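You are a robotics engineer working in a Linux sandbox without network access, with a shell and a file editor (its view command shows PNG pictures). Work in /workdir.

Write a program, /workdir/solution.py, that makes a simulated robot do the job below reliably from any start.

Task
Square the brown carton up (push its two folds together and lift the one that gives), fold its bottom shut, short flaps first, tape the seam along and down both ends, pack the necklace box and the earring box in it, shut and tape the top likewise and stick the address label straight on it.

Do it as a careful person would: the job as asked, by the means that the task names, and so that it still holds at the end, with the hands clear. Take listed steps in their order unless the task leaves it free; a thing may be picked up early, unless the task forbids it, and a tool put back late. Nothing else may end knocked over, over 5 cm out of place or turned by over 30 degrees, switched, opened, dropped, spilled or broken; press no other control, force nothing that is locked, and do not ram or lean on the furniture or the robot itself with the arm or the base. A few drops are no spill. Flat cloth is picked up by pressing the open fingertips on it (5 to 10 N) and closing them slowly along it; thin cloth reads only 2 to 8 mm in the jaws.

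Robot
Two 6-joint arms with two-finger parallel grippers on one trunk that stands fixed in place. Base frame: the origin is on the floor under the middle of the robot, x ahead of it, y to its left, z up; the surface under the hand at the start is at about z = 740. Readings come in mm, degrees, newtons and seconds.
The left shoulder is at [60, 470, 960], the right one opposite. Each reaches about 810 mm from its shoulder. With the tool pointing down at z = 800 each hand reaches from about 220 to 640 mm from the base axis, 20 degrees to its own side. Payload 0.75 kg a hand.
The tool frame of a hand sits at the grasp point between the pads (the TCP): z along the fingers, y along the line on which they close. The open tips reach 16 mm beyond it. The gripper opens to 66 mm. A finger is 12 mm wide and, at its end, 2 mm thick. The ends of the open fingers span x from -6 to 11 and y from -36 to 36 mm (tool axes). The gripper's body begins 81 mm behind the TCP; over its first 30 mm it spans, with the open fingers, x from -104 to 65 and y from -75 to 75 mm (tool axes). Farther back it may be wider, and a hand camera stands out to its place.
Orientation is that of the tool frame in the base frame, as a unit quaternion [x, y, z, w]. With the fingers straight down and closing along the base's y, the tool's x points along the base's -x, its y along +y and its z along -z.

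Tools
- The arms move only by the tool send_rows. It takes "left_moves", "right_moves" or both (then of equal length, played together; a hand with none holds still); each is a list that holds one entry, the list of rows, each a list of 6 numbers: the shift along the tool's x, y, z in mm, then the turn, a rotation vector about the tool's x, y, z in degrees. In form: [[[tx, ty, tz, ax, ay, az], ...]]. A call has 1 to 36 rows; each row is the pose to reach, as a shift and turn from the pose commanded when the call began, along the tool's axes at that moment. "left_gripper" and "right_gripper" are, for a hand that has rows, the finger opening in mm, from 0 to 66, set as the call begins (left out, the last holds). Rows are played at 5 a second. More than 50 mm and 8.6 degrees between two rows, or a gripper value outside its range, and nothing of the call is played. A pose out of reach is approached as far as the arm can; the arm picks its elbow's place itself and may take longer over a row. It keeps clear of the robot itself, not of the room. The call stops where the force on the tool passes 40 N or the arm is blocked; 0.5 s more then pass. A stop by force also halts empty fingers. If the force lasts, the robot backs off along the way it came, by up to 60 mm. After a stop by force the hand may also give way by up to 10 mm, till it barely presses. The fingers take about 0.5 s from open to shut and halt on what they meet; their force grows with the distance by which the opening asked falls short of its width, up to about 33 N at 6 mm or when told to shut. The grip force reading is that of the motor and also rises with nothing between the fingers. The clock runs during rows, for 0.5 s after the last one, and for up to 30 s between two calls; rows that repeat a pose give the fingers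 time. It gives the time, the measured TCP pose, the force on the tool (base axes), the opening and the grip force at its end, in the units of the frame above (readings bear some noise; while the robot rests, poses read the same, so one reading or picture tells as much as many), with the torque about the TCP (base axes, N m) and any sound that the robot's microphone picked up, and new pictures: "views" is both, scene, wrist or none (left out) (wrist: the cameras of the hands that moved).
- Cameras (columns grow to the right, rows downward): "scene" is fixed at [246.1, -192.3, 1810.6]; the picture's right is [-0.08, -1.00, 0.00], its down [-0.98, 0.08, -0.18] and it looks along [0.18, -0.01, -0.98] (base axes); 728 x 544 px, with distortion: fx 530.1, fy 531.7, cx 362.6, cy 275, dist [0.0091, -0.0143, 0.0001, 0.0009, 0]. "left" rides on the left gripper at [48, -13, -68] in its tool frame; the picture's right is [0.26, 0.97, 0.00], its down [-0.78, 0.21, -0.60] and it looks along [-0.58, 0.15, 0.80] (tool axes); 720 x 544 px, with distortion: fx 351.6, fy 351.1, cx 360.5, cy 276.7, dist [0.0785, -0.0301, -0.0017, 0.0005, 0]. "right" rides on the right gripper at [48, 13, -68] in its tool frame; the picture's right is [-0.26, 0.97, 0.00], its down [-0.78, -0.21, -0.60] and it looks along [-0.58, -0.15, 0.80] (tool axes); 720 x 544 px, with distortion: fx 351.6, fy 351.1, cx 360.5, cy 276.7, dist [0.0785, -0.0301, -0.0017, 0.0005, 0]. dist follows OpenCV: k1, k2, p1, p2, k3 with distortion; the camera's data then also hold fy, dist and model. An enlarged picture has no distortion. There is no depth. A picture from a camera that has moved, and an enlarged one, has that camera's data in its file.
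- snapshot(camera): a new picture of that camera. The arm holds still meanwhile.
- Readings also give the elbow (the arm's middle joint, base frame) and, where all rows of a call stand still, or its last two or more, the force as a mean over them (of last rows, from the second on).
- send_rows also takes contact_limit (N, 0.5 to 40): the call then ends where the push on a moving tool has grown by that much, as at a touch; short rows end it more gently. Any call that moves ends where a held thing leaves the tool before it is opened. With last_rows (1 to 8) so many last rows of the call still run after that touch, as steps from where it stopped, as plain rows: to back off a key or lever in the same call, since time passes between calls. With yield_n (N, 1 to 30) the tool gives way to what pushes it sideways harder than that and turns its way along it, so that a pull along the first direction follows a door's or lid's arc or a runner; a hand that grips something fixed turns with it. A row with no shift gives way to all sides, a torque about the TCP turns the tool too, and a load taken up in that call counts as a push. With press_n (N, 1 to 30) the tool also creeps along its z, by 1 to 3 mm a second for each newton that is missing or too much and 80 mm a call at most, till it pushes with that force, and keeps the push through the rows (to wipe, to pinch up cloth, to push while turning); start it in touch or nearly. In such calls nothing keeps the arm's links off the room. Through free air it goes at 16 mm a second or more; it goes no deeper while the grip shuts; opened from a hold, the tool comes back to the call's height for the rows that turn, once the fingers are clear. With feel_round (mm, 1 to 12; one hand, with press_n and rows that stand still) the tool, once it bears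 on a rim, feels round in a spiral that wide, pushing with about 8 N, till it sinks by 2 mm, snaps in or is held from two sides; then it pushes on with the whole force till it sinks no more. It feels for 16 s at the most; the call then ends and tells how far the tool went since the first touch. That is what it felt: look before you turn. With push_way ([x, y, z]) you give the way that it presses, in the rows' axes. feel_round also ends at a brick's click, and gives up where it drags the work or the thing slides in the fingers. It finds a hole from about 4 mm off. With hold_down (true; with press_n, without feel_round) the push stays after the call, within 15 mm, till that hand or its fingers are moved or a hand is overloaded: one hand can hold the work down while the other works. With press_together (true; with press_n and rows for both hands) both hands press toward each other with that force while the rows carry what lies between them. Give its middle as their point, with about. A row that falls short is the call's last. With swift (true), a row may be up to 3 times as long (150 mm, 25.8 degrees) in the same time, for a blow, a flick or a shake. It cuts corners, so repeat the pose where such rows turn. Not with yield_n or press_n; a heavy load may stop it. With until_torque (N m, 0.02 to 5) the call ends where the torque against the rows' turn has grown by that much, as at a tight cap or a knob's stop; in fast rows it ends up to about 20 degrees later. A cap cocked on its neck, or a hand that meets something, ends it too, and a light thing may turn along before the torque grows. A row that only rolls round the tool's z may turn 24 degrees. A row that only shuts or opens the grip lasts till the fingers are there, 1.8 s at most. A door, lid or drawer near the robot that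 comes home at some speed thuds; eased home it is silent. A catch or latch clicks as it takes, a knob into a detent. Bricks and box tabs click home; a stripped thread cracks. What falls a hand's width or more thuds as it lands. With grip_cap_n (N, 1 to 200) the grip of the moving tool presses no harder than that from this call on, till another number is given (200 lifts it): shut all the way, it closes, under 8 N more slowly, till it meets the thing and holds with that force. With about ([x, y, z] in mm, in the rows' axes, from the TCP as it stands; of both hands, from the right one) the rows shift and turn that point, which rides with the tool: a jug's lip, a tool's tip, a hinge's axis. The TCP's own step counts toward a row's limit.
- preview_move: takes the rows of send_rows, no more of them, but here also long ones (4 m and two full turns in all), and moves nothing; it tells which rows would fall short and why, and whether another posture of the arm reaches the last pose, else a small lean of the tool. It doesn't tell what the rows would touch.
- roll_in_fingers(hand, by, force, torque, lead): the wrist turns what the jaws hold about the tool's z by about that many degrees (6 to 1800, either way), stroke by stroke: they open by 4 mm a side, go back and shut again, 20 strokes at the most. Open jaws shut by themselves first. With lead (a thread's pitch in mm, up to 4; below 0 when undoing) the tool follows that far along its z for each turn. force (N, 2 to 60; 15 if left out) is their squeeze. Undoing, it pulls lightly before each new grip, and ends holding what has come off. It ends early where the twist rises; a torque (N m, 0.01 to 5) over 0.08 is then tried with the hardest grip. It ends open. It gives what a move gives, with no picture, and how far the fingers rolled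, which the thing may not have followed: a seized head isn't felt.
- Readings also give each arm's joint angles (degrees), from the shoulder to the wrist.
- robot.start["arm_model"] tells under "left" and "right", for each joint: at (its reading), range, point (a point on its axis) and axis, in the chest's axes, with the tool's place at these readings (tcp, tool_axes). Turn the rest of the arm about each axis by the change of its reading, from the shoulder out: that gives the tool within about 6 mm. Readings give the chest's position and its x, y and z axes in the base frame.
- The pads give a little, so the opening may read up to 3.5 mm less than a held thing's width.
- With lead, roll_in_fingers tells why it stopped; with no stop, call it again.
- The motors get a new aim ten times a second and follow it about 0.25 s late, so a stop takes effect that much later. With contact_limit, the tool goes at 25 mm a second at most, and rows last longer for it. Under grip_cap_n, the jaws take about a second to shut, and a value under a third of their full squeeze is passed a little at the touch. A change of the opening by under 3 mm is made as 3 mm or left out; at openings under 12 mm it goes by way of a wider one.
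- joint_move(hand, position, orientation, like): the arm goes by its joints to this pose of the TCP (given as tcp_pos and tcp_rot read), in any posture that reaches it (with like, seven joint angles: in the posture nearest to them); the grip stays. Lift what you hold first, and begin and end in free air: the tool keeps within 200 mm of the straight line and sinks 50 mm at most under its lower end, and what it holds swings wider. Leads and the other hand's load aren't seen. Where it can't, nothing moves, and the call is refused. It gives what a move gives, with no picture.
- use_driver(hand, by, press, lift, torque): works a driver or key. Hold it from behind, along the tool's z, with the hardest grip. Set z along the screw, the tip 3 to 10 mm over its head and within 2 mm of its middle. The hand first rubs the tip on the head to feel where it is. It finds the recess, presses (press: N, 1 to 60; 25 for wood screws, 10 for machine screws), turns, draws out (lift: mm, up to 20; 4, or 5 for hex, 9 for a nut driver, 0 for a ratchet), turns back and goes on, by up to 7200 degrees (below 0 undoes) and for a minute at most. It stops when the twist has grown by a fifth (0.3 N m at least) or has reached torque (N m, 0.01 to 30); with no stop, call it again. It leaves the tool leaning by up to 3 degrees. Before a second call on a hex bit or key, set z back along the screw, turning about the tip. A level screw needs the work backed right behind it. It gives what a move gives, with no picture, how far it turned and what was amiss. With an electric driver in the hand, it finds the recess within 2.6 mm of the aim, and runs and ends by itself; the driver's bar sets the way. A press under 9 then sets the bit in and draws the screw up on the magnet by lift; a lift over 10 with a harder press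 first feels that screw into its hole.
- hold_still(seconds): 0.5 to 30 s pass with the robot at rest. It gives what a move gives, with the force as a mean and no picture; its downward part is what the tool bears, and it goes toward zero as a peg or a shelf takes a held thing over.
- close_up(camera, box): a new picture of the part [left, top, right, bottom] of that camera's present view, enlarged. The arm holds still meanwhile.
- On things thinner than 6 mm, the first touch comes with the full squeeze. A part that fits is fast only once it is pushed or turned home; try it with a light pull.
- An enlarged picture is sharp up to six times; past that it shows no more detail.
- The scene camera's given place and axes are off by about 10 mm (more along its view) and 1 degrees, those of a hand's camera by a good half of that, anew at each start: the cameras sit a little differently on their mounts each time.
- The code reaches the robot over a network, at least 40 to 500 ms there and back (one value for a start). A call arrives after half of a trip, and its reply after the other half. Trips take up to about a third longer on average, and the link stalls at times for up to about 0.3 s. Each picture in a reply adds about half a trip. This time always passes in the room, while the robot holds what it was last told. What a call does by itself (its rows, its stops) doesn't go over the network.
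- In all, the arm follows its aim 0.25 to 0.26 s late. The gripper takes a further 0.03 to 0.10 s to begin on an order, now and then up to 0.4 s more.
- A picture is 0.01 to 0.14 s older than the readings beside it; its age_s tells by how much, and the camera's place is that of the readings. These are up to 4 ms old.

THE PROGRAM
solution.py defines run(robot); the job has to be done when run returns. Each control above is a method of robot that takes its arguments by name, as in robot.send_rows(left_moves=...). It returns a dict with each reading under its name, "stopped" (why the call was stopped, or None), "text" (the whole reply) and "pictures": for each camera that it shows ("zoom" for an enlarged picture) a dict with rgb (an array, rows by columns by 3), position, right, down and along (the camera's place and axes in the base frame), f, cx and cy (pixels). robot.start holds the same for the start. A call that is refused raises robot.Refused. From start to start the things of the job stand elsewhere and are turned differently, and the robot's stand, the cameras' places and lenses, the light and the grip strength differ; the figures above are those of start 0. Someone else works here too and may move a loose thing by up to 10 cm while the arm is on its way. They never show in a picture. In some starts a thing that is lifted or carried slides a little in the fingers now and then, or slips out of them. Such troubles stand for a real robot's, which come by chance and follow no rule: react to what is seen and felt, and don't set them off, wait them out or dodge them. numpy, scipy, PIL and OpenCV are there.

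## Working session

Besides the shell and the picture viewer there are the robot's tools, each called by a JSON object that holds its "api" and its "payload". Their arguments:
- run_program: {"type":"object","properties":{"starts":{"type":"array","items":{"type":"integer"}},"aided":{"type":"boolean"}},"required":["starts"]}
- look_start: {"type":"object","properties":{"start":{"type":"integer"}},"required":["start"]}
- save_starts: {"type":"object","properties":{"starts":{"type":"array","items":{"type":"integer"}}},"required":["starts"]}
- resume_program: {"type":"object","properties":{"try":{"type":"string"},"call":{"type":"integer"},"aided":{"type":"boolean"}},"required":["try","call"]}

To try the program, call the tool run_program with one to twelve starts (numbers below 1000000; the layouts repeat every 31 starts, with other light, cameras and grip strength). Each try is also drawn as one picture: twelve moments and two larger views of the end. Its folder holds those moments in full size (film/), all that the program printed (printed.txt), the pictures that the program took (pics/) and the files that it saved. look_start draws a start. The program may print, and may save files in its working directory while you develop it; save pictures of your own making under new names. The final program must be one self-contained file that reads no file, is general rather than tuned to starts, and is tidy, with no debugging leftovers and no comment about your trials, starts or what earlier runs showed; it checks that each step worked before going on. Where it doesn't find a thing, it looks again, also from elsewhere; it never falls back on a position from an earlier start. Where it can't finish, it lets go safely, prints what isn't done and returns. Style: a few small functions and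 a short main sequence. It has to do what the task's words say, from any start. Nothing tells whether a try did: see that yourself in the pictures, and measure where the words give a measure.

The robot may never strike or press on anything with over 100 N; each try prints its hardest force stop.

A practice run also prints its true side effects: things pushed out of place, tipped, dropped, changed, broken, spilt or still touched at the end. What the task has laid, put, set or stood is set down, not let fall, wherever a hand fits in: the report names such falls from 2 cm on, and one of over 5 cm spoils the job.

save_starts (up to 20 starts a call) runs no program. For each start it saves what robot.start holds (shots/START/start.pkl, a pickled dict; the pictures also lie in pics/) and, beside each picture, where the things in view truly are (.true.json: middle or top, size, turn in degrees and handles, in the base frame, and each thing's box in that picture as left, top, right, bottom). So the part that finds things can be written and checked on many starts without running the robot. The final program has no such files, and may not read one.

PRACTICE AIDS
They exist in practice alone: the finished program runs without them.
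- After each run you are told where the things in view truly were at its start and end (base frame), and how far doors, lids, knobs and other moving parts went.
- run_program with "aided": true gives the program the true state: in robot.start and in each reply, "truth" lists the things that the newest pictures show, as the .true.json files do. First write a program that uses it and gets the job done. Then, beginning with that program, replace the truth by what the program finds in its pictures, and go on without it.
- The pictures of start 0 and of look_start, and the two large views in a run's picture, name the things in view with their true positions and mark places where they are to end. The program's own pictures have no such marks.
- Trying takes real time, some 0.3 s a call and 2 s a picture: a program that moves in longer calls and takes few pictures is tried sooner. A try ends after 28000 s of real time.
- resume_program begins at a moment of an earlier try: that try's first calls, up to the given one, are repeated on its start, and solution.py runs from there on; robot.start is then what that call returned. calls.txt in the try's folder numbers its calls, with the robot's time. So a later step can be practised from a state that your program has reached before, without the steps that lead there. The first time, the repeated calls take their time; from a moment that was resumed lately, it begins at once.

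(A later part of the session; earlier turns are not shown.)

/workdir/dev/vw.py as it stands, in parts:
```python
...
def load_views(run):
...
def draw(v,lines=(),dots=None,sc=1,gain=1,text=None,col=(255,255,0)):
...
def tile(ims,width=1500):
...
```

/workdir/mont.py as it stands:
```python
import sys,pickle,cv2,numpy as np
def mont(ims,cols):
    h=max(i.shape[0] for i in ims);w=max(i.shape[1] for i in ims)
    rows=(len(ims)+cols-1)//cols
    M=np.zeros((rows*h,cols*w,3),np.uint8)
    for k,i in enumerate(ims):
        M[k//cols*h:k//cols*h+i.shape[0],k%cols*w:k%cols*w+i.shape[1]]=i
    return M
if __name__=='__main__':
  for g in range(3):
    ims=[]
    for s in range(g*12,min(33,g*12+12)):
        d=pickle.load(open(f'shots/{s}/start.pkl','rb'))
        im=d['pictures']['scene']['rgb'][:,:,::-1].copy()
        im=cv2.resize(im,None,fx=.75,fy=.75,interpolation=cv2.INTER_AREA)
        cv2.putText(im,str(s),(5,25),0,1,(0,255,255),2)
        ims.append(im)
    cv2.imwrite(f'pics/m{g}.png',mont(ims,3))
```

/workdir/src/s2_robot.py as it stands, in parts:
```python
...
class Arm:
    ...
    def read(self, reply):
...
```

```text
truly, parts that move: brown carton left bottom flap turns from 90 (shut) to 0 (open) degrees: 0 at the start, 0 to 159.2 on the way, 89.7 at the end; brown carton back bottom flap turns from 90 (shut) to 0 (open) degrees: 0 at the start, -3.5 to 90.7 on the way, 90 at the end; brown carton front bottom flap turns from 90 (shut) to 0 (open) degrees: 0 at the start, -2.4 to 90.6 on the way, 90 at the end; brown carton back wall turns from 90 (shut) to 0 (open) degrees: 178 at the start, 45 to 178 on the way, 92 at the end; brown carton left wall turns from 90 (shut) to 0 (open) degrees: 2 at the start, 2 to 135 on the way, 88 at the end; brown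 carton back top flap turns from 90 (shut) to 0 (open) degrees: 0 at the start, -37.6 to 90.3 on the way, 90.2 at the end; brown carton left top flap turns from 90 (shut) to 0 (open) degrees: 0 at the start, 0 to 144.1 on the way, 90 at the end; brown carton front top flap turns from 90 (shut) to 0 (open) degrees: 0 at the start, -38.2 to 90.3 on the way, 90.3 at the end
  STOP 528s call 265 stopped in row 1 (right hand): the held thing left the tool; the commanded pose is now the
ALL STEPS RAN
calls 806 robot s 1717 real s 2502 cpu 134 MB 397

start 23: the program ran to its end; ended at 2079 s after 988 calls; force stops 0; side effects: tape gun on the floor; picture: runs/103_start23/film.png
truly, at the start (base frame, mm): brown carton middle [507.0, -187.0, 742.0], turned -67.0 degrees; necklace box middle [412.0, 1.0, 755.0], turned -97.0 degrees; brown carton inside top [466.0, -204.0, 818.0], turned -67.0 degrees; earring box middle [360.0, 125.0, 757.0], turned 144.0 degrees; address label middle [542.0, 64.0, 815.0], turned -92.0 degrees; brown carton back bottom flap middle [483.0, -359.0, 751.0], turned to 0.0 degrees (shut 90.0, open 0.0); brown carton front bottom flap middle [425.0, -221.0, 742.0], turned to 0.0 degrees (shut 90.0, open 0.0); brown carton left bottom flap middle [417.0, -192.0, 748.0], turned to 0.0 degrees (shut 90.0, open 0.0); brown carton back wall middle [565.0, -325.0, 751.0], turned to 178.0 degrees (shut 90.0, open 0.0); brown carton left wall middle [495.0, -159.0, 748.0], turned to 2.0 degrees (shut 90.0, open 0.0); brown carton back top flap middle [647.0, -291.0, 751.0], turned to 0.0 degrees (shut 90.0, open 0.0); brown carton front top flap middle [589.0, -153.0, 742.0], turned to 0.0 degrees (shut 90.0, open 0.0);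 brown carton left top flap middle [574.0, -126.0, 748.0], turned to 0.0 degrees (shut 90.0, open 0.0); red tape gun middle [569.0, -560.0, 769.0], turned 5.0 degrees; label feeder middle [580.0, 63.0, 777.0], turned -92.0 degrees
truly, at the end (base frame, mm): brown carton middle [466.0, 30.0, 792.0], turned -51.0 degrees; necklace box middle [431.0, 6.0, 762.0], turned -143.0 degrees; address label middle [542.0, 64.0, 815.0], turned -92.0 degrees; brown carton back top flap middle [379.0, -46.0, 843.0], turned to 90.3 degrees (shut 90.0, open 0.0); brown carton right top flap middle [451.0, -74.0, 839.0], turned to 90.0 degrees (shut 90.0, open 0.0); brown carton left top flap middle [365.0, 34.0, 839.0], turned to 90.1 degrees (shut 90.0, open 0.0); brown carton back wall middle [350.0, -70.0, 792.0], turned to 91.8 degrees (shut 90.0, open 0.0); brown carton front top flap middle [436.0, 6.0, 843.0], turned to 90.3 degrees (shut 90.0, open 0.0); brown carton right wall middle [475.0, -103.0, 792.0], turned to 88.2 degrees (shut 90.0, open 0.0); brown carton left wall middle [340.0, 63.0, 792.0], turned to 88.2 degrees (shut 90.0, open 0.0); label feeder middle [580.0, 63.0, 777.0], turned -92.0 degrees
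truly, parts that move: brown carton back bottom flap turns from 90 (shut) to 0 (open) degrees: 0 at the start, -3.5 to 90.7 on the way, 90 at the end; brown carton front bottom flap turns from 90 (shut) to 0 (open) degrees: 0 at the start, -2.3 to 90.6 on the way, 90 at the end; brown carton left bottom flap turns from 90 (shut) to 0 (open) degrees: 0 at the start, 0 to 160 on the way, 89.7 at the end; brown carton back wall turns from 90 (shut) to 0 (open) degrees: 178 at the start, 45 to 178 on the way, 91.8 at the end; brown carton left wall turns from 90 (shut) to 0 (open) degrees: 2 at the start, 2 to 135 on the way, 88.2 at the end; brown carton back top flap turns from 90 (shut) to 0 (open) degrees: 0 at the start, -38.8 to 90.3 on the way, 90.3 at the end; brown carton front top flap turns from 90 (shut) to 0 (open) degrees: 0 at the start, -37.6 to 90.3 on the way, 90.3 at the end; brown carton left top flap turns from 90 (shut) to 0 (open) degrees: 0 at the start, 0 to 143.8 on the way, 90.1 at the end
  STOP 478s call 281 stopped in row 2 (right hand): the held thing left the tool; the commanded pose is now the
  STOP 515s call 298 stopped in row 1 (right hand): the held thing left the tool; the commanded pose is now the
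  call 442 ['shut_and_tape']
Trying again: a part of the seam has no tape.
  STOP 1560s call 822 stopped in row 7 (right hand): the held thing left the tool; the commanded pose is now the
  call 824 ['go', 'follow', 'follow', 'play']
Trying again: stopped in row 7 (right hand): the held thing left the tool.
  call 865 ['recover', 'find', 'search']
Trying again: the tape gun was not found.
  call 905 ['recover', 'find', 'search']
Trying again: the tape gun was not found.
  call 945 ['recover', 'find', 'search']
Trying again: the tape gun was not found.
  call 985 ['recover', 'find', 'search']
FAILED 6 fold and tape the top Lost('the tape gun was not found')
calls 988 robot s 2048 real s 3623 cpu 1002 MB 816

start 25: the program ran to its end; ended at 1787 s after 895 calls; force stops 0; side effects: none; picture: runs/103_start25/film.png
truly, at the start (base frame, mm): brown carton middle [367.0, -68.0, 742.0], turned -68.0 degrees; necklace box middle [388.0, 177.0, 755.0], turned -49.0 degrees; brown carton inside top [326.0, -85.0, 818.0], turned -68.0 degrees; earring box middle [313.0, 322.0, 757.0], turned 32.0 degrees; address label middle [551.0, 129.0, 815.0], turned -102.0 degrees; brown carton left bottom flap middle [277.0, -72.0, 748.0], turned to 0.0 degrees (shut 90.0, open 0.0); brown carton left wall middle [356.0, -40.0, 748.0], turned to 2.0 degrees (shut 90.0, open 0.0); brown carton front bottom flap middle [285.0, -101.0, 742.0], turned to 0.0 degrees (shut 90.0, open 0.0); brown carton left top flap middle [435.0, -8.0, 748.0], turned to 0.0 degrees (shut 90.0, open 0.0); brown carton front top flap middle [450.0, -34.0, 742.0], turned to 0.0 degrees (shut 90.0, open 0.0); brown carton back bottom flap middle [341.0, -240.0, 751.0], turned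 to 0.0 degrees (shut 90.0, open 0.0); brown carton back wall middle [424.0, -207.0, 751.0], turned to 178.0 degrees (shut 90.0, open 0.0); label feeder middle [588.0, 121.0, 777.0], turned -102.0 degrees; brown carton back top flap middle [506.0, -173.0, 751.0], turned to 0.0 degrees (shut 90.0, open 0.0)
truly, at the end (base frame, mm): brown carton middle [444.0, 17.0, 792.0], turned -49.0 degrees; address label middle [411.0, -10.0, 845.0], turned -138.0 degrees
truly, parts that move: brown carton left bottom flap turns from 90 (shut) to 0 (open) degrees: 0 at the start, 0 to 161.1 on the way, 89.7 at the end; brown carton left wall turns from 90 (shut) to 0 (open) degrees: 2 at the start, 2 to 135 on the way, 87.4 at the end; brown carton front bottom flap turns from 90 (shut) to 0 (open) degrees: 0 at the start, -2.5 to 90.5 on the way, 90 at the end; brown carton left top flap turns from 90 (shut) to 0 (open) degrees: 0 at the start, 0 to 143.9 on the way, 90.7 at the end; brown carton front top flap turns from 90 (shut) to 0 (open) degrees: 0 at the start, -39.4 to 90.4 on the way, 90.3 at the end; brown carton back bottom flap turns from 90 (shut) to 0 (open) degrees: 0 at the start, -3.1 to 90.6 on the way, 90 at the end; brown carton back wall turns from 90 (shut) to 0 (open) degrees: 178 at the start, 45 to 178 on the way, 92.6 at the end; brown carton back top flap turns from 90 (shut) to 0 (open) degrees: 0 at the start, -38.9 to 90.6 on the way, 90.4 at the end
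  STOP 540s call 282 stopped in row 1 (right hand): the held thing left the tool; the commanded pose is now the
  STOP 579s call 299 stopped in row 1 (right hand): the held thing left the tool; the commanded pose is now the
  STOP 1223s call 608 stopped in row 2 (right hand): the held thing left the tool; the commanded pose is now the
  STOP 1356s call 668 stopped in row 5 (right hand): the held thing left the tool; the commanded pose is now the
  call 670 ['go', 'follow', 'follow', 'play']
Trying again: stopped in row 5 (right hand): the held thing left the tool.
ALL STEPS RAN
calls 895 robot s 1785 real s 2646 cpu 152 MB 397

start 26: the program ran to its end; ended at 1674 s after 813 calls; force stops 0; side effects: none; picture: runs/103_start26/film.png
truly, at the start (base frame, mm): brown carton middle [424.0, -93.0, 742.0], turned -71.0 degrees; necklace box middle [471.0, 117.0, 755.0], turned -5.0 degrees; brown carton inside top [382.0, -108.0, 818.0], turned -71.0 degrees; earring box middle [377.0, 137.0, 757.0], turned -53.0 degrees; address label middle [573.0, 122.0, 815.0], turned -76.0 degrees; brown carton back bottom flap middle [389.0, -264.0, 751.0], turned to 0.0 degrees (shut 90.0, open 0.0); brown carton front bottom flap middle [340.0, -123.0, 742.0], turned to 0.0 degrees (shut 90.0, open 0.0); brown carton back wall middle [473.0, -235.0, 751.0], turned to 178.0 degrees (shut 90.0, open 0.0); brown carton left bottom flap middle [334.0, -93.0, 748.0], turned to 0.0 degrees (shut 90.0, open 0.0); brown carton left wall middle [414.0, -65.0, 748.0], turned to 2.0 degrees (shut 90.0, open 0.0); brown carton back top flap middle [557.0, -206.0, 751.0], turned to 0.0 degrees (shut 90.0, open 0.0); brown carton front top flap middle [508.0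, -64.0, 742.0], turned to 0.0 degrees (shut 90.0, open 0.0); brown carton left top flap middle [495.0, -37.0, 748.0], turned to 0.0 degrees (shut 90.0, open 0.0); duster middle [436.0, 402.0, 760.0], its own corners [[422.0, 421.0, 741.0], [385.0, 330.0, 746.0], [490.0, 340.0, 741.0], [492.0, 512.0, 741.0]], 18% lying open; label feeder middle [609.0, 131.0, 777.0], turned -76.0 degrees
truly, at the end (base frame, mm): brown carton middle [460.0, 22.0, 792.0], turned -52.0 degrees; address label middle [429.0, -1.0, 845.0], turned -141.0 degrees
truly, parts that move: brown carton back bottom flap turns from 90 (shut) to 0 (open) degrees: 0 at the start, -3.6 to 90.5 on the way, 90 at the end; brown carton front bottom flap turns from 90 (shut) to 0 (open) degrees: 0 at the start, -2.3 to 90.5 on the way, 90 at the end; brown carton back wall turns from 90 (shut) to 0 (open) degrees: 178 at the start, 45 to 178 on the way, 92.1 at the end; brown carton left bottom flap turns from 90 (shut) to 0 (open) degrees: 0 at the start, 0 to 161.8 on the way, 89.7 at the end; brown carton left wall turns from 90 (shut) to 0 (open) degrees: 2 at the start, 2 to 135 on the way, 87.9 at the end; brown carton back top flap turns from 90 (shut) to 0 (open) degrees: 0 at the start, -38.2 to 90.4 on the way, 90.3 at the end; brown carton front top flap turns from 90 (shut) to 0 (open) degrees: 0 at the start, -37.5 to 90.5 on the way, 90.4 at the end; brown carton left top flap turns from 90 (shut) to 0 (open) degrees: 0 at the start, 0 to 158.7 on the way, 96.4 at the end
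ALL STEPS RAN
calls 813 robot s 1671 real s 2445 cpu 137 MB 397

start 28: the program ran to its end; ended at 1352 s after 573 calls; force stops 0; side effects: none; picture: runs/103_start28/film.png
truly, at the start (base frame, mm): brown carton middle [405.0, -78.0, 742.0], turned -81.0 degrees; necklace box middle [316.0, 142.0, 755.0], turned 155.0 degrees; brown carton inside top [361.0, -85.0, 818.0], turned -81.0 degrees; earring box middle [445.0, 137.0, 757.0], turned -52.0 degrees; address label middle [586.0, 148.0, 815.0], turned -69.0 degrees; brown carton front bottom flap middle [317.0, -91.0, 742.0], turned to 0.0 degrees (shut 90.0, open 0.0); brown carton left bottom flap middle [317.0, -61.0, 748.0], turned to 0.0 degrees (shut 90.0, open 0.0); brown carton back bottom flap middle [340.0, -240.0, 751.0], turned to 0.0 degrees (shut 90.0, open 0.0); brown carton left wall middle [401.0, -48.0, 748.0], turned to 2.0 degrees (shut 90.0, open 0.0); brown carton back wall middle [428.0, -226.0, 751.0], turned to 178.0 degrees (shut 90.0, open 0.0); brown carton left top flap middle [485.0, -35.0, 748.0], turned to 0.0 degrees (shut 90.0, open 0.0); brown carton front top flap middle [493.0, -64.0, 742.0], turned to 0.0 degrees (shut 90.0, open 0.0); brown carton back top flap middle [516.0, -213.0, 751.0], turned to 0.0 degrees (shut 90.0, open 0.0); red tape gun middle [457.0, -449.0, 769.0], turned 7.0 degrees; duster middle [386.0, 452.0, 760.0], its own corners [[372.0, 471.0, 741.0], [335.0, 380.0, 746.0], [440.0, 390.0, 741.0], [442.0, 562.0, 741.0]], 18% lying open; label feeder middle [621.0, 161.0, 777.0], turned -69.0 degrees
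truly, at the end (base frame, mm): brown carton inside top [292.0, 119.0, 816.0], turned -25.0 degrees; earring box middle [487.0, 256.0, 757.0], turned -135.0 degrees; address label middle [586.0, 148.0, 815.0], turned -69.0 degrees; brown carton back wall middle [303.0, 129.0, 903.0], turned to 92.2 degrees (shut 90.0, open 0.0); brown carton back bottom flap middle [289.0, 99.0, 850.0], turned to 90.4 degrees (shut 90.0, open 0.0); brown carton right bottom flap middle [357.0, 89.0, 817.0], turned to 94.8 degrees (shut 90.0, open 0.0); brown carton right wall middle [409.0, 110.0, 831.0], turned to 87.8 degrees (shut 90.0, open 0.0); brown carton back top flap middle [338.0, 205.0, 934.0], turned to 1.1 degrees (shut 90.0, open 0.0); brown carton left bottom flap middle [233.0, 147.0, 815.0], turned to 94.5 degrees (shut 90.0, open 0.0); brown carton front bottom flap middle [295.0, 126.0, 777.0], turned to 90.2 degrees (shut 90.0, open 0.0)
truly, parts that move: brown carton front bottom flap turns from 90 (shut) to 0 (open) degrees: 0 at the start, -2.3 to 90.6 on the way, 90.2 at the end; brown carton left bottom flap turns from 90 (shut) to 0 (open) degrees: 0 at the start, 0 to 160.4 on the way, 94.5 at the end; brown carton back bottom flap turns from 90 (shut) to 0 (open) degrees: 0 at the start, -3.4 to 90.6 on the way, 90.4 at the end; brown carton left wall turns from 90 (shut) to 0 (open) degrees: 2 at the start, 2 to 135 on the way, 87.8 at the end; brown carton back wall turns from 90 (shut) to 0 (open) degrees: 178 at the start, 45 to 178 on the way, 92.2 at the end; brown carton left top flap turns from 90 (shut) to 0 (open) degrees: 0 at the start, -0.9 to 0.5 on the way, 0.5 at the end; brown carton front top flap turns from 90 (shut) to 0 (open) degrees: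 0 at the start, -1 to 4.9 on the way, 1.2 at the end; brown carton back top flap turns from 90 (shut) to 0 (open) degrees: 0 at the start, -1.7 to 2.2 on the way, 1.1 at the end
  STOP 574s call 308 stopped in row 2 (right hand): the held thing left the tool; the commanded pose is now the
  call 427 ['shut_and_tape', 'tape_near_half', 'roll_on_top', 'land_roller']
Trying again: the roller does not bear on the seam.
  call 471 ['move_by_flap', 'engage', '_logged_measure', 'measure']
Trying again: the carton is not seen.
  call 506 ['recover', 'find', 'search']
Trying again: the carton was not found.
  call 539 ['recover', 'find', 'search']
Trying again: the carton was not found.
  call 570 ['recover', 'find', 'search']
FAILED 3 fold and tape the bottom Lost('the carton was not found')
calls 573 robot s 1319 real s 2502 cpu 649 MB 766

start 29: the program ran to its end; ended at 1655 s after 815 calls; force stops 0; side effects: none; picture: runs/103_start29/film.png
truly, at the start (base frame, mm): brown carton middle [471.0, -64.0, 742.0], turned -99.0 degrees; necklace box middle [466.0, 141.0, 755.0], turned -157.0 degrees; brown carton inside top [427.0, -57.0, 818.0], turned -99.0 degrees; earring box middle [449.0, 306.0, 757.0], turned -95.0 degrees; address label middle [591.0, 161.0, 815.0], turned -63.0 degrees; brown carton front bottom flap middle [383.0, -50.0, 742.0], turned to 0.0 degrees (shut 90.0, open 0.0); brown carton left bottom flap middle [392.0, -21.0, 748.0], turned to 0.0 degrees (shut 90.0, open 0.0); brown carton back bottom flap middle [359.0, -198.0, 751.0], turned to 0.0 degrees (shut 90.0, open 0.0); brown carton left wall middle [476.0, -35.0, 748.0], turned to 2.0 degrees (shut 90.0, open 0.0); brown carton back wall middle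 [447.0, -212.0, 751.0], turned to 178.0 degrees (shut 90.0, open 0.0); brown carton left top flap middle [559.0, -48.0, 748.0], turned to 0.0 degrees (shut 90.0, open 0.0); brown carton front top flap middle [558.0, -79.0, 742.0], turned to 0.0 degrees (shut 90.0, open 0.0); brown carton back top flap middle [534.0, -227.0, 751.0], turned to 0.0 degrees (shut 90.0, open 0.0); label feeder middle [625.0, 178.0, 777.0], turned -63.0 degrees
truly, at the end (base frame, mm): brown carton middle [466.0, 22.0, 792.0], turned -51.0 degrees; address label middle [435.0, -2.0, 845.0], turned -140.0 degrees
truly, parts that move: brown carton front bottom flap turns from 90 (shut) to 0 (open) degrees: 0 at the start, -2.2 to 90.6 on the way, 90 at the end; brown carton left bottom flap turns from 90 (shut) to 0 (open) degrees: 0 at the start, 0 to 158.6 on the way, 89.7 at the end; brown carton back bottom flap turns from 90 (shut) to 0 (open) degrees: 0 at the start, -4 to 90.6 on the way, 90 at the end; brown carton left wall turns from 90 (shut) to 0 (open) degrees: 2 at the start, 2 to 135 on the way, 88.2 at the end; brown carton back wall turns from 90 (shut) to 0 (open) degrees: 178 at the start, 45 to 178 on the way, 91.8 at the end; brown carton left top flap turns from 90 (shut) to 0 (open) degrees: 0 at the start, 0 to 161.7 on the way, 98.3 at the end; brown carton front top flap turns from 90 (shut) to 0 (open) degrees: 0 at the start, -38.1 to 90.6 on the way, 90.5 at the end; brown carton back top flap turns from 90 (shut) to 0 (open) degrees: 0 at the start, -40.1 to 90.4 on the way, 90.3 at the end
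  STOP 1240s call 610 stopped in row 1 (right hand): the held thing left the tool; the commanded pose is now the
ALL STEPS RAN
calls 815 robot s 1652 real s 2411 cpu 136 MB 397

start 30: the program ran to its end; ended at 1535 s after 718 calls; force stops 0; side effects: carton front top is still touched; tape gun is still touched; picture: runs/103_start30/film.png
truly, at the start (base frame, mm): brown carton middle [423.0, -121.0, 742.0], turned -80.0 degrees; necklace box middle [436.0, 101.0, 755.0], turned 70.0 degrees; brown carton inside top [379.0, -129.0, 818.0], turned -80.0 degrees; earring box middle [419.0, 248.0, 757.0], turned 75.0 degrees; address label middle [538.0, 160.0, 815.0], turned -90.0 degrees; brown carton left bottom flap middle [334.0, -107.0, 748.0], turned to 0.0 degrees (shut 90.0, open 0.0); brown carton front bottom flap middle [336.0, -137.0, 742.0], turned to 0.0 degrees (shut 90.0, open 0.0); brown carton left wall middle [418.0, -92.0, 748.0], turned to 2.0 degrees (shut 90.0, open 0.0); brown carton back bottom flap middle [362.0, -285.0, 751.0], turned to 0.0 degrees (shut 90.0, open 0.0); brown carton back wall middle [450.0, -269.0, 751.0], turned to 178.0 degrees (shut 90.0, open 0.0); brown carton left top flap middle [501.0, -76.0, 748.0], turned to 0.0 degrees (shut 90.0, open 0.0); brown carton front top flap middle [510.0, -105.0, 742.0], turned to 0.0 degrees (shut 90.0, open 0.0); label feeder middle [576.0, 160.0, 777.0], turned -90.0 degrees; brown carton back top flap middle [537.0, -253.0, 751.0], turned to 0.0 degrees (shut 90.0, open 0.0); duster middle [386.0, 452.0, 760.0], its own corners [[372.0, 471.0, 741.0], [335.0, 380.0, 746.0], [440.0, 390.0, 741.0], [442.0, 562.0, 741.0]], 18% lying open
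truly, at the end (base frame, mm): brown carton middle [285.0, 17.0, 1031.0], turned 25.0 degrees; necklace box middle [321.0, 240.0, 755.0], turned 1.0 degrees; earring box middle [419.0, 248.0, 757.0], turned 75.0 degrees; address label middle [538.0, 160.0, 815.0], turned -90.0 degrees; brown carton front top flap middle [333.0, -17.0, 1052.0], turned to 90.3 degrees (shut 90.0, open 0.0); brown carton back top flap middle [351.0, -90.0, 1034.0], turned to 90.3 degrees (shut 90.0, open 0.0); brown carton left top flap middle [300.0, -69.0, 1096.0], turned to 94.9 degrees (shut 90.0, open 0.0); red tape gun middle [360.0, -277.0, 1009.0], turned 99.0 degrees; brown carton right wall middle [356.0, -31.0, 928.0], turned to 87.5 degrees (shut 90.0, open 0.0); brown carton back wall middle [316.0, -130.0, 1000.0], turned to 92.5 degrees (shut 90.0, open 0.0); brown carton front bottom flap middle [249.0, -23.0, 996.0], turned to 89.8 degrees (shut 90.0, open 0.0); brown carton left wall middle [244.0, -83.0, 1102.0], turned to 87.5 degrees (shut 90.0, open 0.0); brown carton back bottom flap middle [267.0, -96.0, 978.0], turned to 89.8 degrees (shut 90.0, open 0.0); brown carton left bottom flap middle [226.0, -74.0, 1046.0], turned to 91.2 degrees (shut 90.0, open 0.0); label feeder middle [576.0, 160.0, 777.0], turned -90.0 degrees
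truly, parts that move: brown carton left bottom flap turns from 90 (shut) to 0 (open) degrees: 0 at the start, 0 to 157.7 on the way, 91.2 at the end; brown carton front bottom flap turns from 90 (shut) to 0 (open) degrees: 0 at the start, -2.4 to 90.6 on the way, 89.8 at the end; brown carton left wall turns from 90 (shut) to 0 (open) degrees: 2 at the start, 2 to 135 on the way, 87.5 at the end; brown carton back bottom flap turns from 90 (shut) to 0 (open) degrees: 0 at the start, -4 to 90.7 on the way, 89.8 at the end; brown carton back wall turns from 90 (shut) to 0 (open) degrees: 178 at the start, 45 to 178 on the way, 92.5 at the end; brown carton left top flap turns from 90 (shut) to 0 (open) degrees: 0 at the start, 0 to 158.8 on the way, 94.9 at the end; brown carton front top flap turns from 90 (shut) to 0 (open) degrees: 0 at the start, -1.3 to 90.5 on the way, 90.3 at the end; brown carton back top flap turns from 90 (shut) to 0 (open) degrees: 0 at the start, -1.7 to 90.5 on the way, 90.3 at the end
  STOP 455s call 251 stopped in row 1 (right hand): the held thing left the tool; the commanded pose is now the
  STOP 493s call 268 stopped in row 1 (right hand): the held thing left the tool; the commanded pose is now the
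  call 385 ['shut_and_tape', 'tape_near_half', 'roll_on_top', 'land_roller']
Trying again: the roller does not bear on the seam.
  call 409 ['recover', 'find', 'search']
Trying again: the carton was not found.
  call 446 ['clasp', 'engage', '_logged_measure', 'measure']
Trying again: the carton is not seen.
  STOP 1188s call 557 stopped in row 2 (right hand): the held thing left the tool; the commanded pose is now the
  call 691 ['shut_and_tape', 'tape_near_half', 'roll_on_top', 'land_roller']
Trying again: the roller does not bear on the seam.
  call 715 ['recover', 'find', 'search']
FAILED 3 fold and tape the bottom Lost('the carton was not found')
calls 718 robot s 1511 real s 2673 cpu 479 MB 714

start 41: the program ran to its end; ended at 1822 s after 783 calls; force stops 0; side effects: none; picture: runs/103_start41/film.png
truly, at the start (base frame, mm): brown carton middle [427.0, -13.0, 742.0], turned -81.0 degrees; necklace box middle [441.0, 189.0, 755.0], turned -86.0 degrees; brown carton inside top [383.0, -20.0, 818.0], turned -81.0 degrees; earring box middle [377.0, 291.0, 757.0], turned 92.0 degrees; address label middle [616.0, 220.0, 815.0], turned -117.0 degrees; brown carton front bottom flap middle [340.0, -27.0, 742.0], turned to 0.0 degrees (shut 90.0, open 0.0); brown carton left bottom flap middle [339.0, 4.0, 748.0], turned to 0.0 degrees (shut 90.0, open 0.0); brown carton back bottom flap middle [362.0, -175.0, 751.0], turned to 0.0 degrees (shut 90.0, open 0.0); brown carton left wall middle [423.0, 16.0, 748.0], turned to 2.0 degrees (shut 90.0, open 0.0); brown carton back wall middle [450.0, -162.0, 751.0], turned to 178.0 degrees (shut 90.0, open 0.0); brown carton left top flap middle [507.0, 29.0, 748.0], turned to 0.0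 degrees (shut 90.0, open 0.0); brown carton front top flap middle [515.0, 0.0, 742.0], turned to 0.0 degrees (shut 90.0, open 0.0); brown carton back top flap middle [538.0, -148.0, 751.0], turned to 0.0 degrees (shut 90.0, open 0.0); duster middle [436.0, 502.0, 760.0], its own corners [[422.0, 521.0, 741.0], [385.0, 430.0, 746.0], [490.0, 440.0, 741.0], [492.0, 612.0, 741.0]], 18% lying open; label feeder middle [650.0, 203.0, 777.0], turned -117.0 degrees; carton leaflet middle [762.0, -143.0, 873.0], turned -103.0 degrees
truly, at the end (base frame, mm): brown carton middle [461.0, 21.0, 792.0], turned -49.0 degrees; address label middle [431.0, -5.0, 845.0], turned -138.0 degrees
truly, parts that move: brown carton front bottom flap turns from 90 (shut) to 0 (open) degrees: 0 at the start, -2.2 to 90.6 on the way, 90 at the end; brown carton left bottom flap turns from 90 (shut) to 0 (open) degrees: 0 at the start, 0 to 159.3 on the way, 89.7 at the end; brown carton back bottom flap turns from 90 (shut) to 0 (open) degrees: 0 at the start, -3.5 to 90.6 on the way, 90 at the end; brown carton left wall turns from 90 (shut) to 0 (open) degrees: 2 at the start, 2 to 135 on the way, 88.1 at the end; brown carton back wall turns from 90 (shut) to 0 (open) degrees: 178 at the start, 45 to 178 on the way, 91.9 at the end; brown carton left top flap turns from 90 (shut) to 0 (open) degrees: 0 at the start, 0 to 143.9 on the way, 90 at the end; brown carton front top flap turns from 90 (shut) to 0 (open) degrees: 0 at the start, -36.5 to 90.3 on the way, 90.3 at the end; brown carton back top flap turns from 90 (shut) to 0 (open) degrees: 0 at the start, -38.5 to 90.3 on the way, 90.2 at the end
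  STOP 1312s call 566 stopped in row 2 (right hand): the held thing left the tool; the commanded pose is now the
ALL STEPS RAN
calls 783 robot s 1818 real s 2577 cpu 132 MB 397

start 24: the program ran to its end; ended at 1670 s after 783 calls; force stops 0; side effects: none; picture: runs/103_start24/film.png
truly, at the start (base frame, mm): brown carton middle [406.0, -10.0, 742.0], turned -68.0 degrees; necklace box middle [398.0, 215.0, 755.0], turned 90.0 degrees; brown carton inside top [365.0, -26.0, 818.0], turned -68.0 degrees; earring box middle [417.0, 301.0, 757.0], turned -179.0 degrees; address label middle [543.0, 224.0, 815.0], turned -76.0 degrees; brown carton left bottom flap middle [316.0, -13.0, 748.0], turned to 0.0 degrees (shut 90.0, open 0.0); label feeder middle [580.0, 233.0, 777.0], turned -76.0 degrees; brown carton front bottom flap middle [324.0, -43.0, 742.0], turned to 0.0 degrees (shut 90.0, open 0.0); brown carton left wall middle [395.0, 18.0, 748.0], turned to 2.0 degrees (shut 90.0, open 0.0); brown carton back bottom flap middle [379.0, -182.0, 751.0], turned to 0.0 degrees (shut 90.0, open 0.0); brown carton left top flap middle [474.0, 49.0, 748.0], turned to 0.0 degrees (shut 90.0, open 0.0); brown carton back wall middle [462.0, -149.0, 751.0], turned to 178.0 degrees (shut 90.0, open 0.0); duster middle [386.0, 502.0, 760.0], its own corners [[372.0, 521.0, 741.0], [335.0, 430.0, 746.0], [440.0, 440.0, 741.0], [442.0, 612.0, 741.0]], 18% lying open; brown carton front top flap middle [489.0, 23.0, 742.0], turned to 0.0 degrees (shut 90.0, open 0.0); brown carton back top flap middle [544.0, -117.0, 751.0], turned to 0.0 degrees (shut 90.0, open 0.0)
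truly, at the end (base frame, mm): brown carton middle [458.0, 16.0, 792.0], turned -50.0 degrees; address label middle [430.0, -8.0, 845.0], turned -140.0 degrees
truly, parts that move: brown carton left bottom flap turns from 90 (shut) to 0 (open) degrees: 0 at the start, 0 to 159.8 on the way, 89.7 at the end; brown carton front bottom flap turns from 90 (shut) to 0 (open) degrees: 0 at the start, -2.2 to 90.5 on the way, 90 at the end; brown carton left wall turns from 90 (shut) to 0 (open) degrees: 2 at the start, 2 to 135 on the way, 87.7 at the end; brown carton back bottom flap turns from 90 (shut) to 0 (open) degrees: 0 at the start, -3.4 to 90.6 on the way, 90 at the end; brown carton left top flap turns from 90 (shut) to 0 (open) degrees: 0 at the start, 0 to 144 on the way, 90 at the end; brown carton back wall turns from 90 (shut) to 0 (open) degrees: 178 at the start, 45 to 178 on the way, 92.3 at the end; brown carton front top flap turns from 90 (shut) to 0 (open) degrees: 0 at the start, -38.9 to 90.3 on the way, 90.3 at the end; brown carton back top flap turns from 90 (shut) to 0 (open) degrees: 0 at the start, -36.4 to 90.3 on the way, 90.2 at the end
  STOP 492s call 243 stopped in row 1 (right hand): the held thing left the tool; the commanded pose is now the
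  STOP 532s call 260 stopped in row 1 (right hand): the held thing left the tool; the commanded pose is now the
ALL STEPS RAN
calls 783 robot s 1667 real s 2455 cpu 135 MB 397

start 46: the program ran to its end; ended at 1680 s after 821 calls; force stops 0; side effects: none; picture: runs/103_start46/film.png
truly, at the start (base frame, mm): brown carton middle [401.0, -67.0, 742.0], turned -97.0 degrees; necklace box middle [377.0, 185.0, 755.0], turned -130.0 degrees; brown carton inside top [357.0, -62.0, 818.0], turned -97.0 degrees; earring box middle [332.0, 294.0, 757.0], turned 110.0 degrees; address label middle [520.0, 235.0, 815.0], turned -89.0 degrees; brown carton front bottom flap middle [313.0, -56.0, 742.0], turned to 0.0 degrees (shut 90.0, open 0.0); brown carton back bottom flap middle [294.0, -205.0, 751.0], turned to 0.0 degrees (shut 90.0, open 0.0); brown carton left bottom flap middle [321.0, -27.0, 748.0], turned to 0.0 degrees (shut 90.0, open 0.0); brown carton back wall middle [382.0, -216.0, 751.0], turned to 178.0 degrees (shut 90.0, open 0.0); brown carton left wall middle [405.0, -37.0, 748.0], turned to 2.0 degrees (shut 90.0, open 0.0); label feeder middle [558.0, 235.0, 777.0], turned -89.0 degrees; brown carton front top flap middle [489.0, -79.0, 742.0], turned to 0.0 degrees (shut 90.0, open 0.0); brown carton left top flap middle [489.0, -48.0, 748.0], turned to 0.0 degrees (shut 90.0, open 0.0); brown carton back top flap middle [470.0, -227.0, 751.0], turned to 0.0 degrees (shut 90.0, open 0.0); duster middle [336.0, 502.0, 760.0], its own corners [[322.0, 521.0, 741.0], [285.0, 430.0, 746.0], [390.0, 440.0, 741.0], [392.0, 612.0, 741.0]], 18% lying open; carton leaflet middle [730.0, -86.0, 873.0], turned -97.0 degrees
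truly, at the end (base frame, mm): brown carton middle [461.0, 17.0, 792.0], turned -55.0 degrees; address label middle [430.0, -4.0, 845.0], turned -145.0 degrees
truly, parts that move: brown carton front bottom flap turns from 90 (shut) to 0 (open) degrees: 0 at the start, -2.2 to 90.6 on the way, 90 at the end; brown carton back bottom flap turns from 90 (shut) to 0 (open) degrees: 0 at the start, -3.1 to 90.6 on the way, 90 at the end; brown carton left bottom flap turns from 90 (shut) to 0 (open) degrees: 0 at the start, 0 to 159.1 on the way, 89.7 at the end; brown carton back wall turns from 90 (shut) to 0 (open) degrees: 178 at the start, 45 to 178 on the way, 91.5 at the end; brown carton left wall turns from 90 (shut) to 0 (open) degrees: 2 at the start, 2 to 135 on the way, 88.5 at the end; brown carton front top flap turns from 90 (shut) to 0 (open) degrees: 0 at the start, -39 to 90.3 on the way, 90.3 at the end; brown carton left top flap turns from 90 (shut) to 0 (open) degrees: 0 at the start, 0 to 144 on the way, 90 at the end; brown carton back top flap turns from 90 (shut) to 0 (open) degrees: 0 at the start, -39.1 to 90.3 on the way, 90.2 at the end
  STOP 512s call 272 stopped in row 2 (right hand): the held thing left the tool; the commanded pose is now the
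ALL STEPS RAN
calls 821 robot s 1678 real s 2462 cpu 133 MB 401
```

```bash
cd /workdir; cp -r src src_103; W=170 ./lg 103_start28 385 432 | grep -v plan; echo; W=170 ./lg 103_start30 345 390 | grep -v plan
```

```text
396 seat [0.6 -0.1 10.2] turn 5.9 q0.63 s4.2 err in gun [-3.3 7.3 -1.3] truth -24 88 [947,1265] F38
401 F39 e<tape_near_half [389 -81 -50] q0.63 s1.3 ls err [-0.6 -1.9 -0.5] yaw -0.5 shear 88.5/88.1 flaps [90,92,90,92]/[98,91,98,91]
408 force right 31 J3 54 ['roll_on_wall','tape_near_half']
408 roll (-120.5,2) rips 0 e [-0.8 -2.9 -4.4] op 23.2
409 roll (-122.5,53) rips 2 e [-0.3 1.1 -5.7] op 21.7
418 F41 tape_near_half<shut_and_tape [332 -91 -57] q0.22 s0.9 lsls err [35.3 -331.7 -297.8] yaw 37.3 tilt 16 shear 90/88.2 flaps [90,92,90,92]/[-,-,0,-]
424 roll (-88,64.25) rips 0 e [-1.1 -2.2 -8.4] op 21.7
425 roll (-88,64.25) rips 0 e [-0.2 -1.6 -14.5] op 21.7
426 roll (-88,64.25) rips 0 e [-0.3 -4 -14.9] op 21.7
427 roll (-88,64.25) rips 0 e [-0.8 -0.7 -20.7] op 21.7
427 TROUBLE Trouble('the roller does not bear on the seam') ['shut_and_tape:2371','tape_near_half:2210','roll_on_top:2159','land_roller:2152']
431 views 145 {'brown carton': ([274,314,1088],-95,18),'necklace box': ([346,258,755],91,0),'earring box': ([487,256,757],-135,0),'red tape gun': ([311,10,1008],148,93)}
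431 RECOVER

358 seat [5.2 -0.3 7.7] turn 4.5 q0.68 s4.2 err in gun [-0 2.9 -2.8] truth -33 89 [952,1265] F33
363 F34 e<tape_near_half [385 -78 -47] q0.55 s1.2 ls err [0.2 -2.4 -0.5] yaw -0 shear 88.5/88.8 flaps [90,86,90,92]/[96,91,96,91]
370 roll (-120.5,2) rips 1 e [2 -2.1 -0.2] op 22.9
371 roll (-122.5,53) rips 2 e [1.3 -0 0.2] op 21.8
378 F35 tape_near_half<shut_and_tape [376 -73 -41] q0.17 s1.5 ls err [61.9 -319.2 -294.5] yaw 51 tilt 13 shear 82.5/88.9 flaps [90,92,90,92]/[-,-,0,-]
382 roll (-88,64.25) rips 0 e [1.7 -0.5 -7.4] op 21.8
383 roll (-88,64.25) rips 0 e [1.6 -2.1 -9.3] op 21.8
384 roll (-88,64.25) rips 0 e [2.2 -1.2 -13.9] op 21.8
385 roll (-88,64.25) rips 0 e [0.5 1 -21.3] op 21.8
385 TROUBLE Trouble('the roller does not bear on the seam') ['shut_and_tape:2371','tape_near_half:2210','roll_on_top:2159','land_roller:2152']
389 views 130 {'brown carton': ([286,315,1085],-92,13),'earring box': ([419,248,757],75,0),'red tape gun': ([305,12,1019],146,92)}
389 RECOVER
```

```bash
cd /workdir; W=190 ./lg 103_start18 608 668 | grep -v plan | grep -v "packed\|find_item"; echo; W=190 ./lg 103_start23 785 828 | grep -v plan; echo;  W=190 ./lg 103_start25 640 674 | grep -v plan
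```

```text
608 F59 l<crimp [407 -42 -52] q0.70 s2.9 rls err [3.6 -4.4 0.2] yaw -1.2 flaps [88,-18,59,-15]/[-,-,-,-15]
608 CRIMP 2
613 F60 e<crimp [408 -41 -53] q0.64 s1.4 rls err [3.7 -3.1 0.2] yaw -1.6 shear 93/87.6 flaps [88,-18,53,-15]/[87,-16,58,-15]
623 F61 l<crimp [402 -39 -54] q0.71 s2.9 rls err [4 -4.8 0.2] yaw -0.6 flaps [88,-18,97,-15]/[-,-,-,-15]
623 BARE_ENDS
623 TAPE_FAR_HALF
623 SHUT_LONG_FLAPS
631 F62 e<shut_long_flaps [401 -39 -54] q0.69 s2 rls err [3.2 -4 0.2] yaw -0.6 shear 93/87.5 flaps [88,-18,94,-15]/[87,-16,96,-15]
633 HOLD_FLAPS
638 F63 e<hold_flaps [410 -38 -51] q0.78 s1.8 rls err [4.9 -3 0.2] yaw -1.5 shear 93/87.8 flaps [90,45,90,92]/[90,44,96,88]
646 F64 l<hold_flaps [410 -40 -50] q0.76 s2.3 rls err [4.4 -4.5 0.2] yaw -0.7 shear 91.5/87.8 flaps [90,92,90,90]/[90,90,96,90]
646 DRAG_GUN
650 F65 e<drag_gun tape g [495 -626 4] q0.71 s1.8 rs err [-9 -7.3 0.6]
663 seat [0 0 0] turn -0 q0.71 s1.8 err in gun [-16.3 13 1 ] truth -170 91 [873,1181] F65
663 TROUBLE Dropped('stopped in row 6 (right hand): the held thing left the tool') ['shut_top:2393','shut_and_tape:2369','tape_far_half:2170','ready_gun:2081','seat_gun:2067','see_gun_seat:2
667 views 229 {'brown carton': ([462,17,792],-49,90),'necklace box': ([429,-11,762],-139,0),'earring box': ([378,-55,764],39,0),'red tape gun': ([286,-256,769],-58,0)}
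667 RECOVER

805 seat [-0.3 0.2 9.4] turn 5.1 q0.54 s2.6 err in gun [-3.5 1.9 1.1] truth 39 86 [880,1191] F79
809 roll (15,64.25) rips 1 e [-3 -1 3.5] op 21.8
810 roll (15,64.25) rips 0 e [-1.7 -2.3 3 ] op 21.8
811 roll (100,64.25) rips 3 e [-3 -1.8 0.5] op 22.4
813 roll (120.5,42) rips 1 e [-0.1 -3.6 3.5] op 23.2
814 roll (122.5,0) rips 3 e [-2.4 -1.7 -0.4] op 22.8
821 F80 l<tape_far_half [409 -19 -50] q0.65 s1.8 ls err [1.3 1.1 0.2] yaw 0.5 shear 91.5/None flaps [90,89,90,92]/[90,90,90,90]
821 TAPE_NEAR_HALF
824 seat [-0.3 0.2 9.4] turn 5.1 q0.65 s1.8 err in gun [3 18.7 -3.7] truth -23 88 [880,1198] F80
824 TROUBLE Dropped('stopped in row 7 (right hand): the held thing left the tool') ['shut_top:2393','shut_and_tape:2371','tape_near_half:2194','ready_gun:2081','seat_gun:2067','see_gun_seat:
828 views 285 {'brown carton': ([466,30,792],-51,90),'necklace box': ([431,6,762],-143,0)}
828 RECOVER

641 F64 e<shut_long_flaps [385 -39 -51] q0.62 s2.2 rls err [2.3 -2.4 0.2] yaw -0.4 shear 93/87.4 flaps [100,-18,91,-18]/[100,-17,87,-16]
643 HOLD_FLAPS
648 F65 e<hold_flaps [390 -40 -50] q0.72 s1.5 rls err [3.5 -2.4 0.2] yaw -1 shear 93/87.4 flaps [96,45,90,92]/[100,44,90,90]
656 F66 l<hold_flaps [391 -37 -49] q0.64 s2.1 rls err [4.5 0.7 0.2] yaw -0.1 shear 91.5/87.4 flaps [90,92,90,90]/[100,90,92,91]
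656 DRAG_GUN
660 F67 e<drag_gun tape g [500 -577 5] q0.69 s1.8 rs err [0.3 -5.4 2 ]
670 TROUBLE Dropped('stopped in row 5 (right hand): the held thing left the tool') ['shut_top:2393','shut_and_tape:2369','tape_far_half:2170','ready_gun:2080','take_gun:2027','go:340','follo
674 views 235 {'brown carton': ([443,15,792],-49,90),'earring box': ([355,-56,763],-141,3),'red tape gun': ([468,-459,769],34,0)}
674 RECOVER
```

```bash
cd /workdir; grep -H "TROUBLE Dropped" runs/09[3-9]_*/log.txt runs/10*_*/log.txt | sed 's/runs.//; s/.log.txt//; s/TROUBLE Dropped(.stopped in//; s/: the held thing left the tool.)//; s/:[0-9]\{3,4\}'"'"'//g; s/'"'"'//g' | cut -c1-190; for r in 103_start28 103_start30 103_start24 103_start20 103_start22 103_start25 103_start26 103_start29 103_start41 103_start46 103_start18 103_start23; do echo $r $(grep "plan steady_plan" runs/$r/log.txt | sed 's/.*steady_plan l//'); done; for r in runs/101_*; do echo -n $(grep "plan steady_plan" $r/log.txt | sed 's/.*steady_plan l//'); echo -n " | "; done
```

```text
093_start0:702 1892s  row 16 (right hand) [shut_top, shut_and_tape, put_gun_down, go, follow, play]
093_start25:325 922s  row 29 (right hand) [shut_and_tape, put_gun_down, go, follow, play]
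093_start25:378 1042s  row 19 (right hand) [recover, put_gun_back, flip_gun, go, follow, play]
093_start7:92 261s  row 4 (left hand) [make_room, clear_the_way, pick_item, go, follow, play]
100_start1:357 704s  row 21 (right hand) [shut_and_tape, tape_far_half, ready_gun, take_gun, go, follow, follow, play]
100_start1:504 998s  row 11 (right hand) [shut_and_tape, put_gun_down, go, follow, follow, play]
101_start33:508 1032s  row 1 (left hand) [pack_boxes, pack_item, engage, travel, swing, play]
101_start39:740 1513s  row 24 (right hand) [shut_top, shut_and_tape, tape_near_half, ready_gun, put_gun_down, go, follow, follow, play]
103_start18:663 1497s  row 6 (right hand) [shut_top, shut_and_tape, tape_far_half, ready_gun, seat_gun, see_gun_seat, see_gun_seat, roll, roll, go, follow, follow, play]
103_start23:824 1562s  row 7 (right hand) [shut_top, shut_and_tape, tape_near_half, ready_gun, seat_gun, see_gun_seat, see_gun_seat, roll, roll, go, follow, follow, play]
103_start25:670 1358s  row 5 (right hand) [shut_top, shut_and_tape, tape_far_half, ready_gun, take_gun, go, follow, follow, play]
103_start28 1 (0,25,-50,35,-90)
103_start30 1 (0,25,-50,35,-90) 0 (0,25,-50,35,-90)
103_start24 2 (-50,25,-65,35,0) 2 (-25,25,-65,35,0)
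103_start20 1 (0,25,-50,35,-90) 2 (-25,25,-65,35,0)
103_start22 2 (-50,25,-65,35,0) 2 (-25,25,-65,35,0)
103_start25 1 (-50,25,-65,35,0) 3 (0,25,-65,45,0)
103_start26 2 (-50,25,-65,35,0) 1 (0,25,-50,55,-90)
103_start29 2 (-25,25,-65,35,0) 2 (-25,25,-65,35,0)
103_start41 0 (-50,25,-65,35,0) 2 (0,25,-65,45,0)
103_start46 2 (-50,25,-65,35,0) 2 (-25,25,-65,35,0)
103_start18 2 (-25,25,-65,35,0)
103_start23 2 (-50,25,-65,35,0) 2 (-50,25,-65,35,0)
4 (0,25,-50,45,-90) 5 (0,25,-50,55,-90) | 2 (-50,25,-65,35,0) 2 (-50,25,-65,35,0) 2 (-50,25,-65,35,0) 4 (0,25,-50,45,-90) | 2 (-50,25,-65,35,0) 5 (0,25,-50,55,-90) | 3 (0,25,-50,45,-90) 5 (0,25,-50,55,-90) | 2 (0,25,-50,45,-90) 5 (0,25,-50,55,-90) | 2 (0,25,-50,45,-90) 5 (0,25,-50,55,-90) 5 (0,25,-50,55,-90) | 3 (0,25,-50,45,-90) 5 (0,25,-50,55,-90) | 2 (0,25,-50,45,-90) 5 (0,25,-50,55,-90) |  | 3 (0,25,-50,45,-90) 4 (0,25,-50,45,-90) | 2 (0,25,-50,45,-90) 3 (0,25,-50,55,-90) | 2 (-50,25,-65,35,0) 5 (0,25,-50,55,-90) 5 (0,25,-50,55,-90) | 
```

```bash
cd /workdir; cat > /tmp/a.py <<'E'
exec(open('dev/vw.py').read())
ims=[]
for run,calls in (('103_start28',(411,431)),('103_start30',(373,389))):
    V=load_views(run)
    for v in V:
        if calls[0]<=v.call<=calls[1] and not v.zoom: ims.append(draw(v,sc=.65,gain=1.2,text=f'{run[4:]} {v.call} {v.camera}'))
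tile(ims)
E
python3 /tmp/a.py
```

```text
(no output)
```

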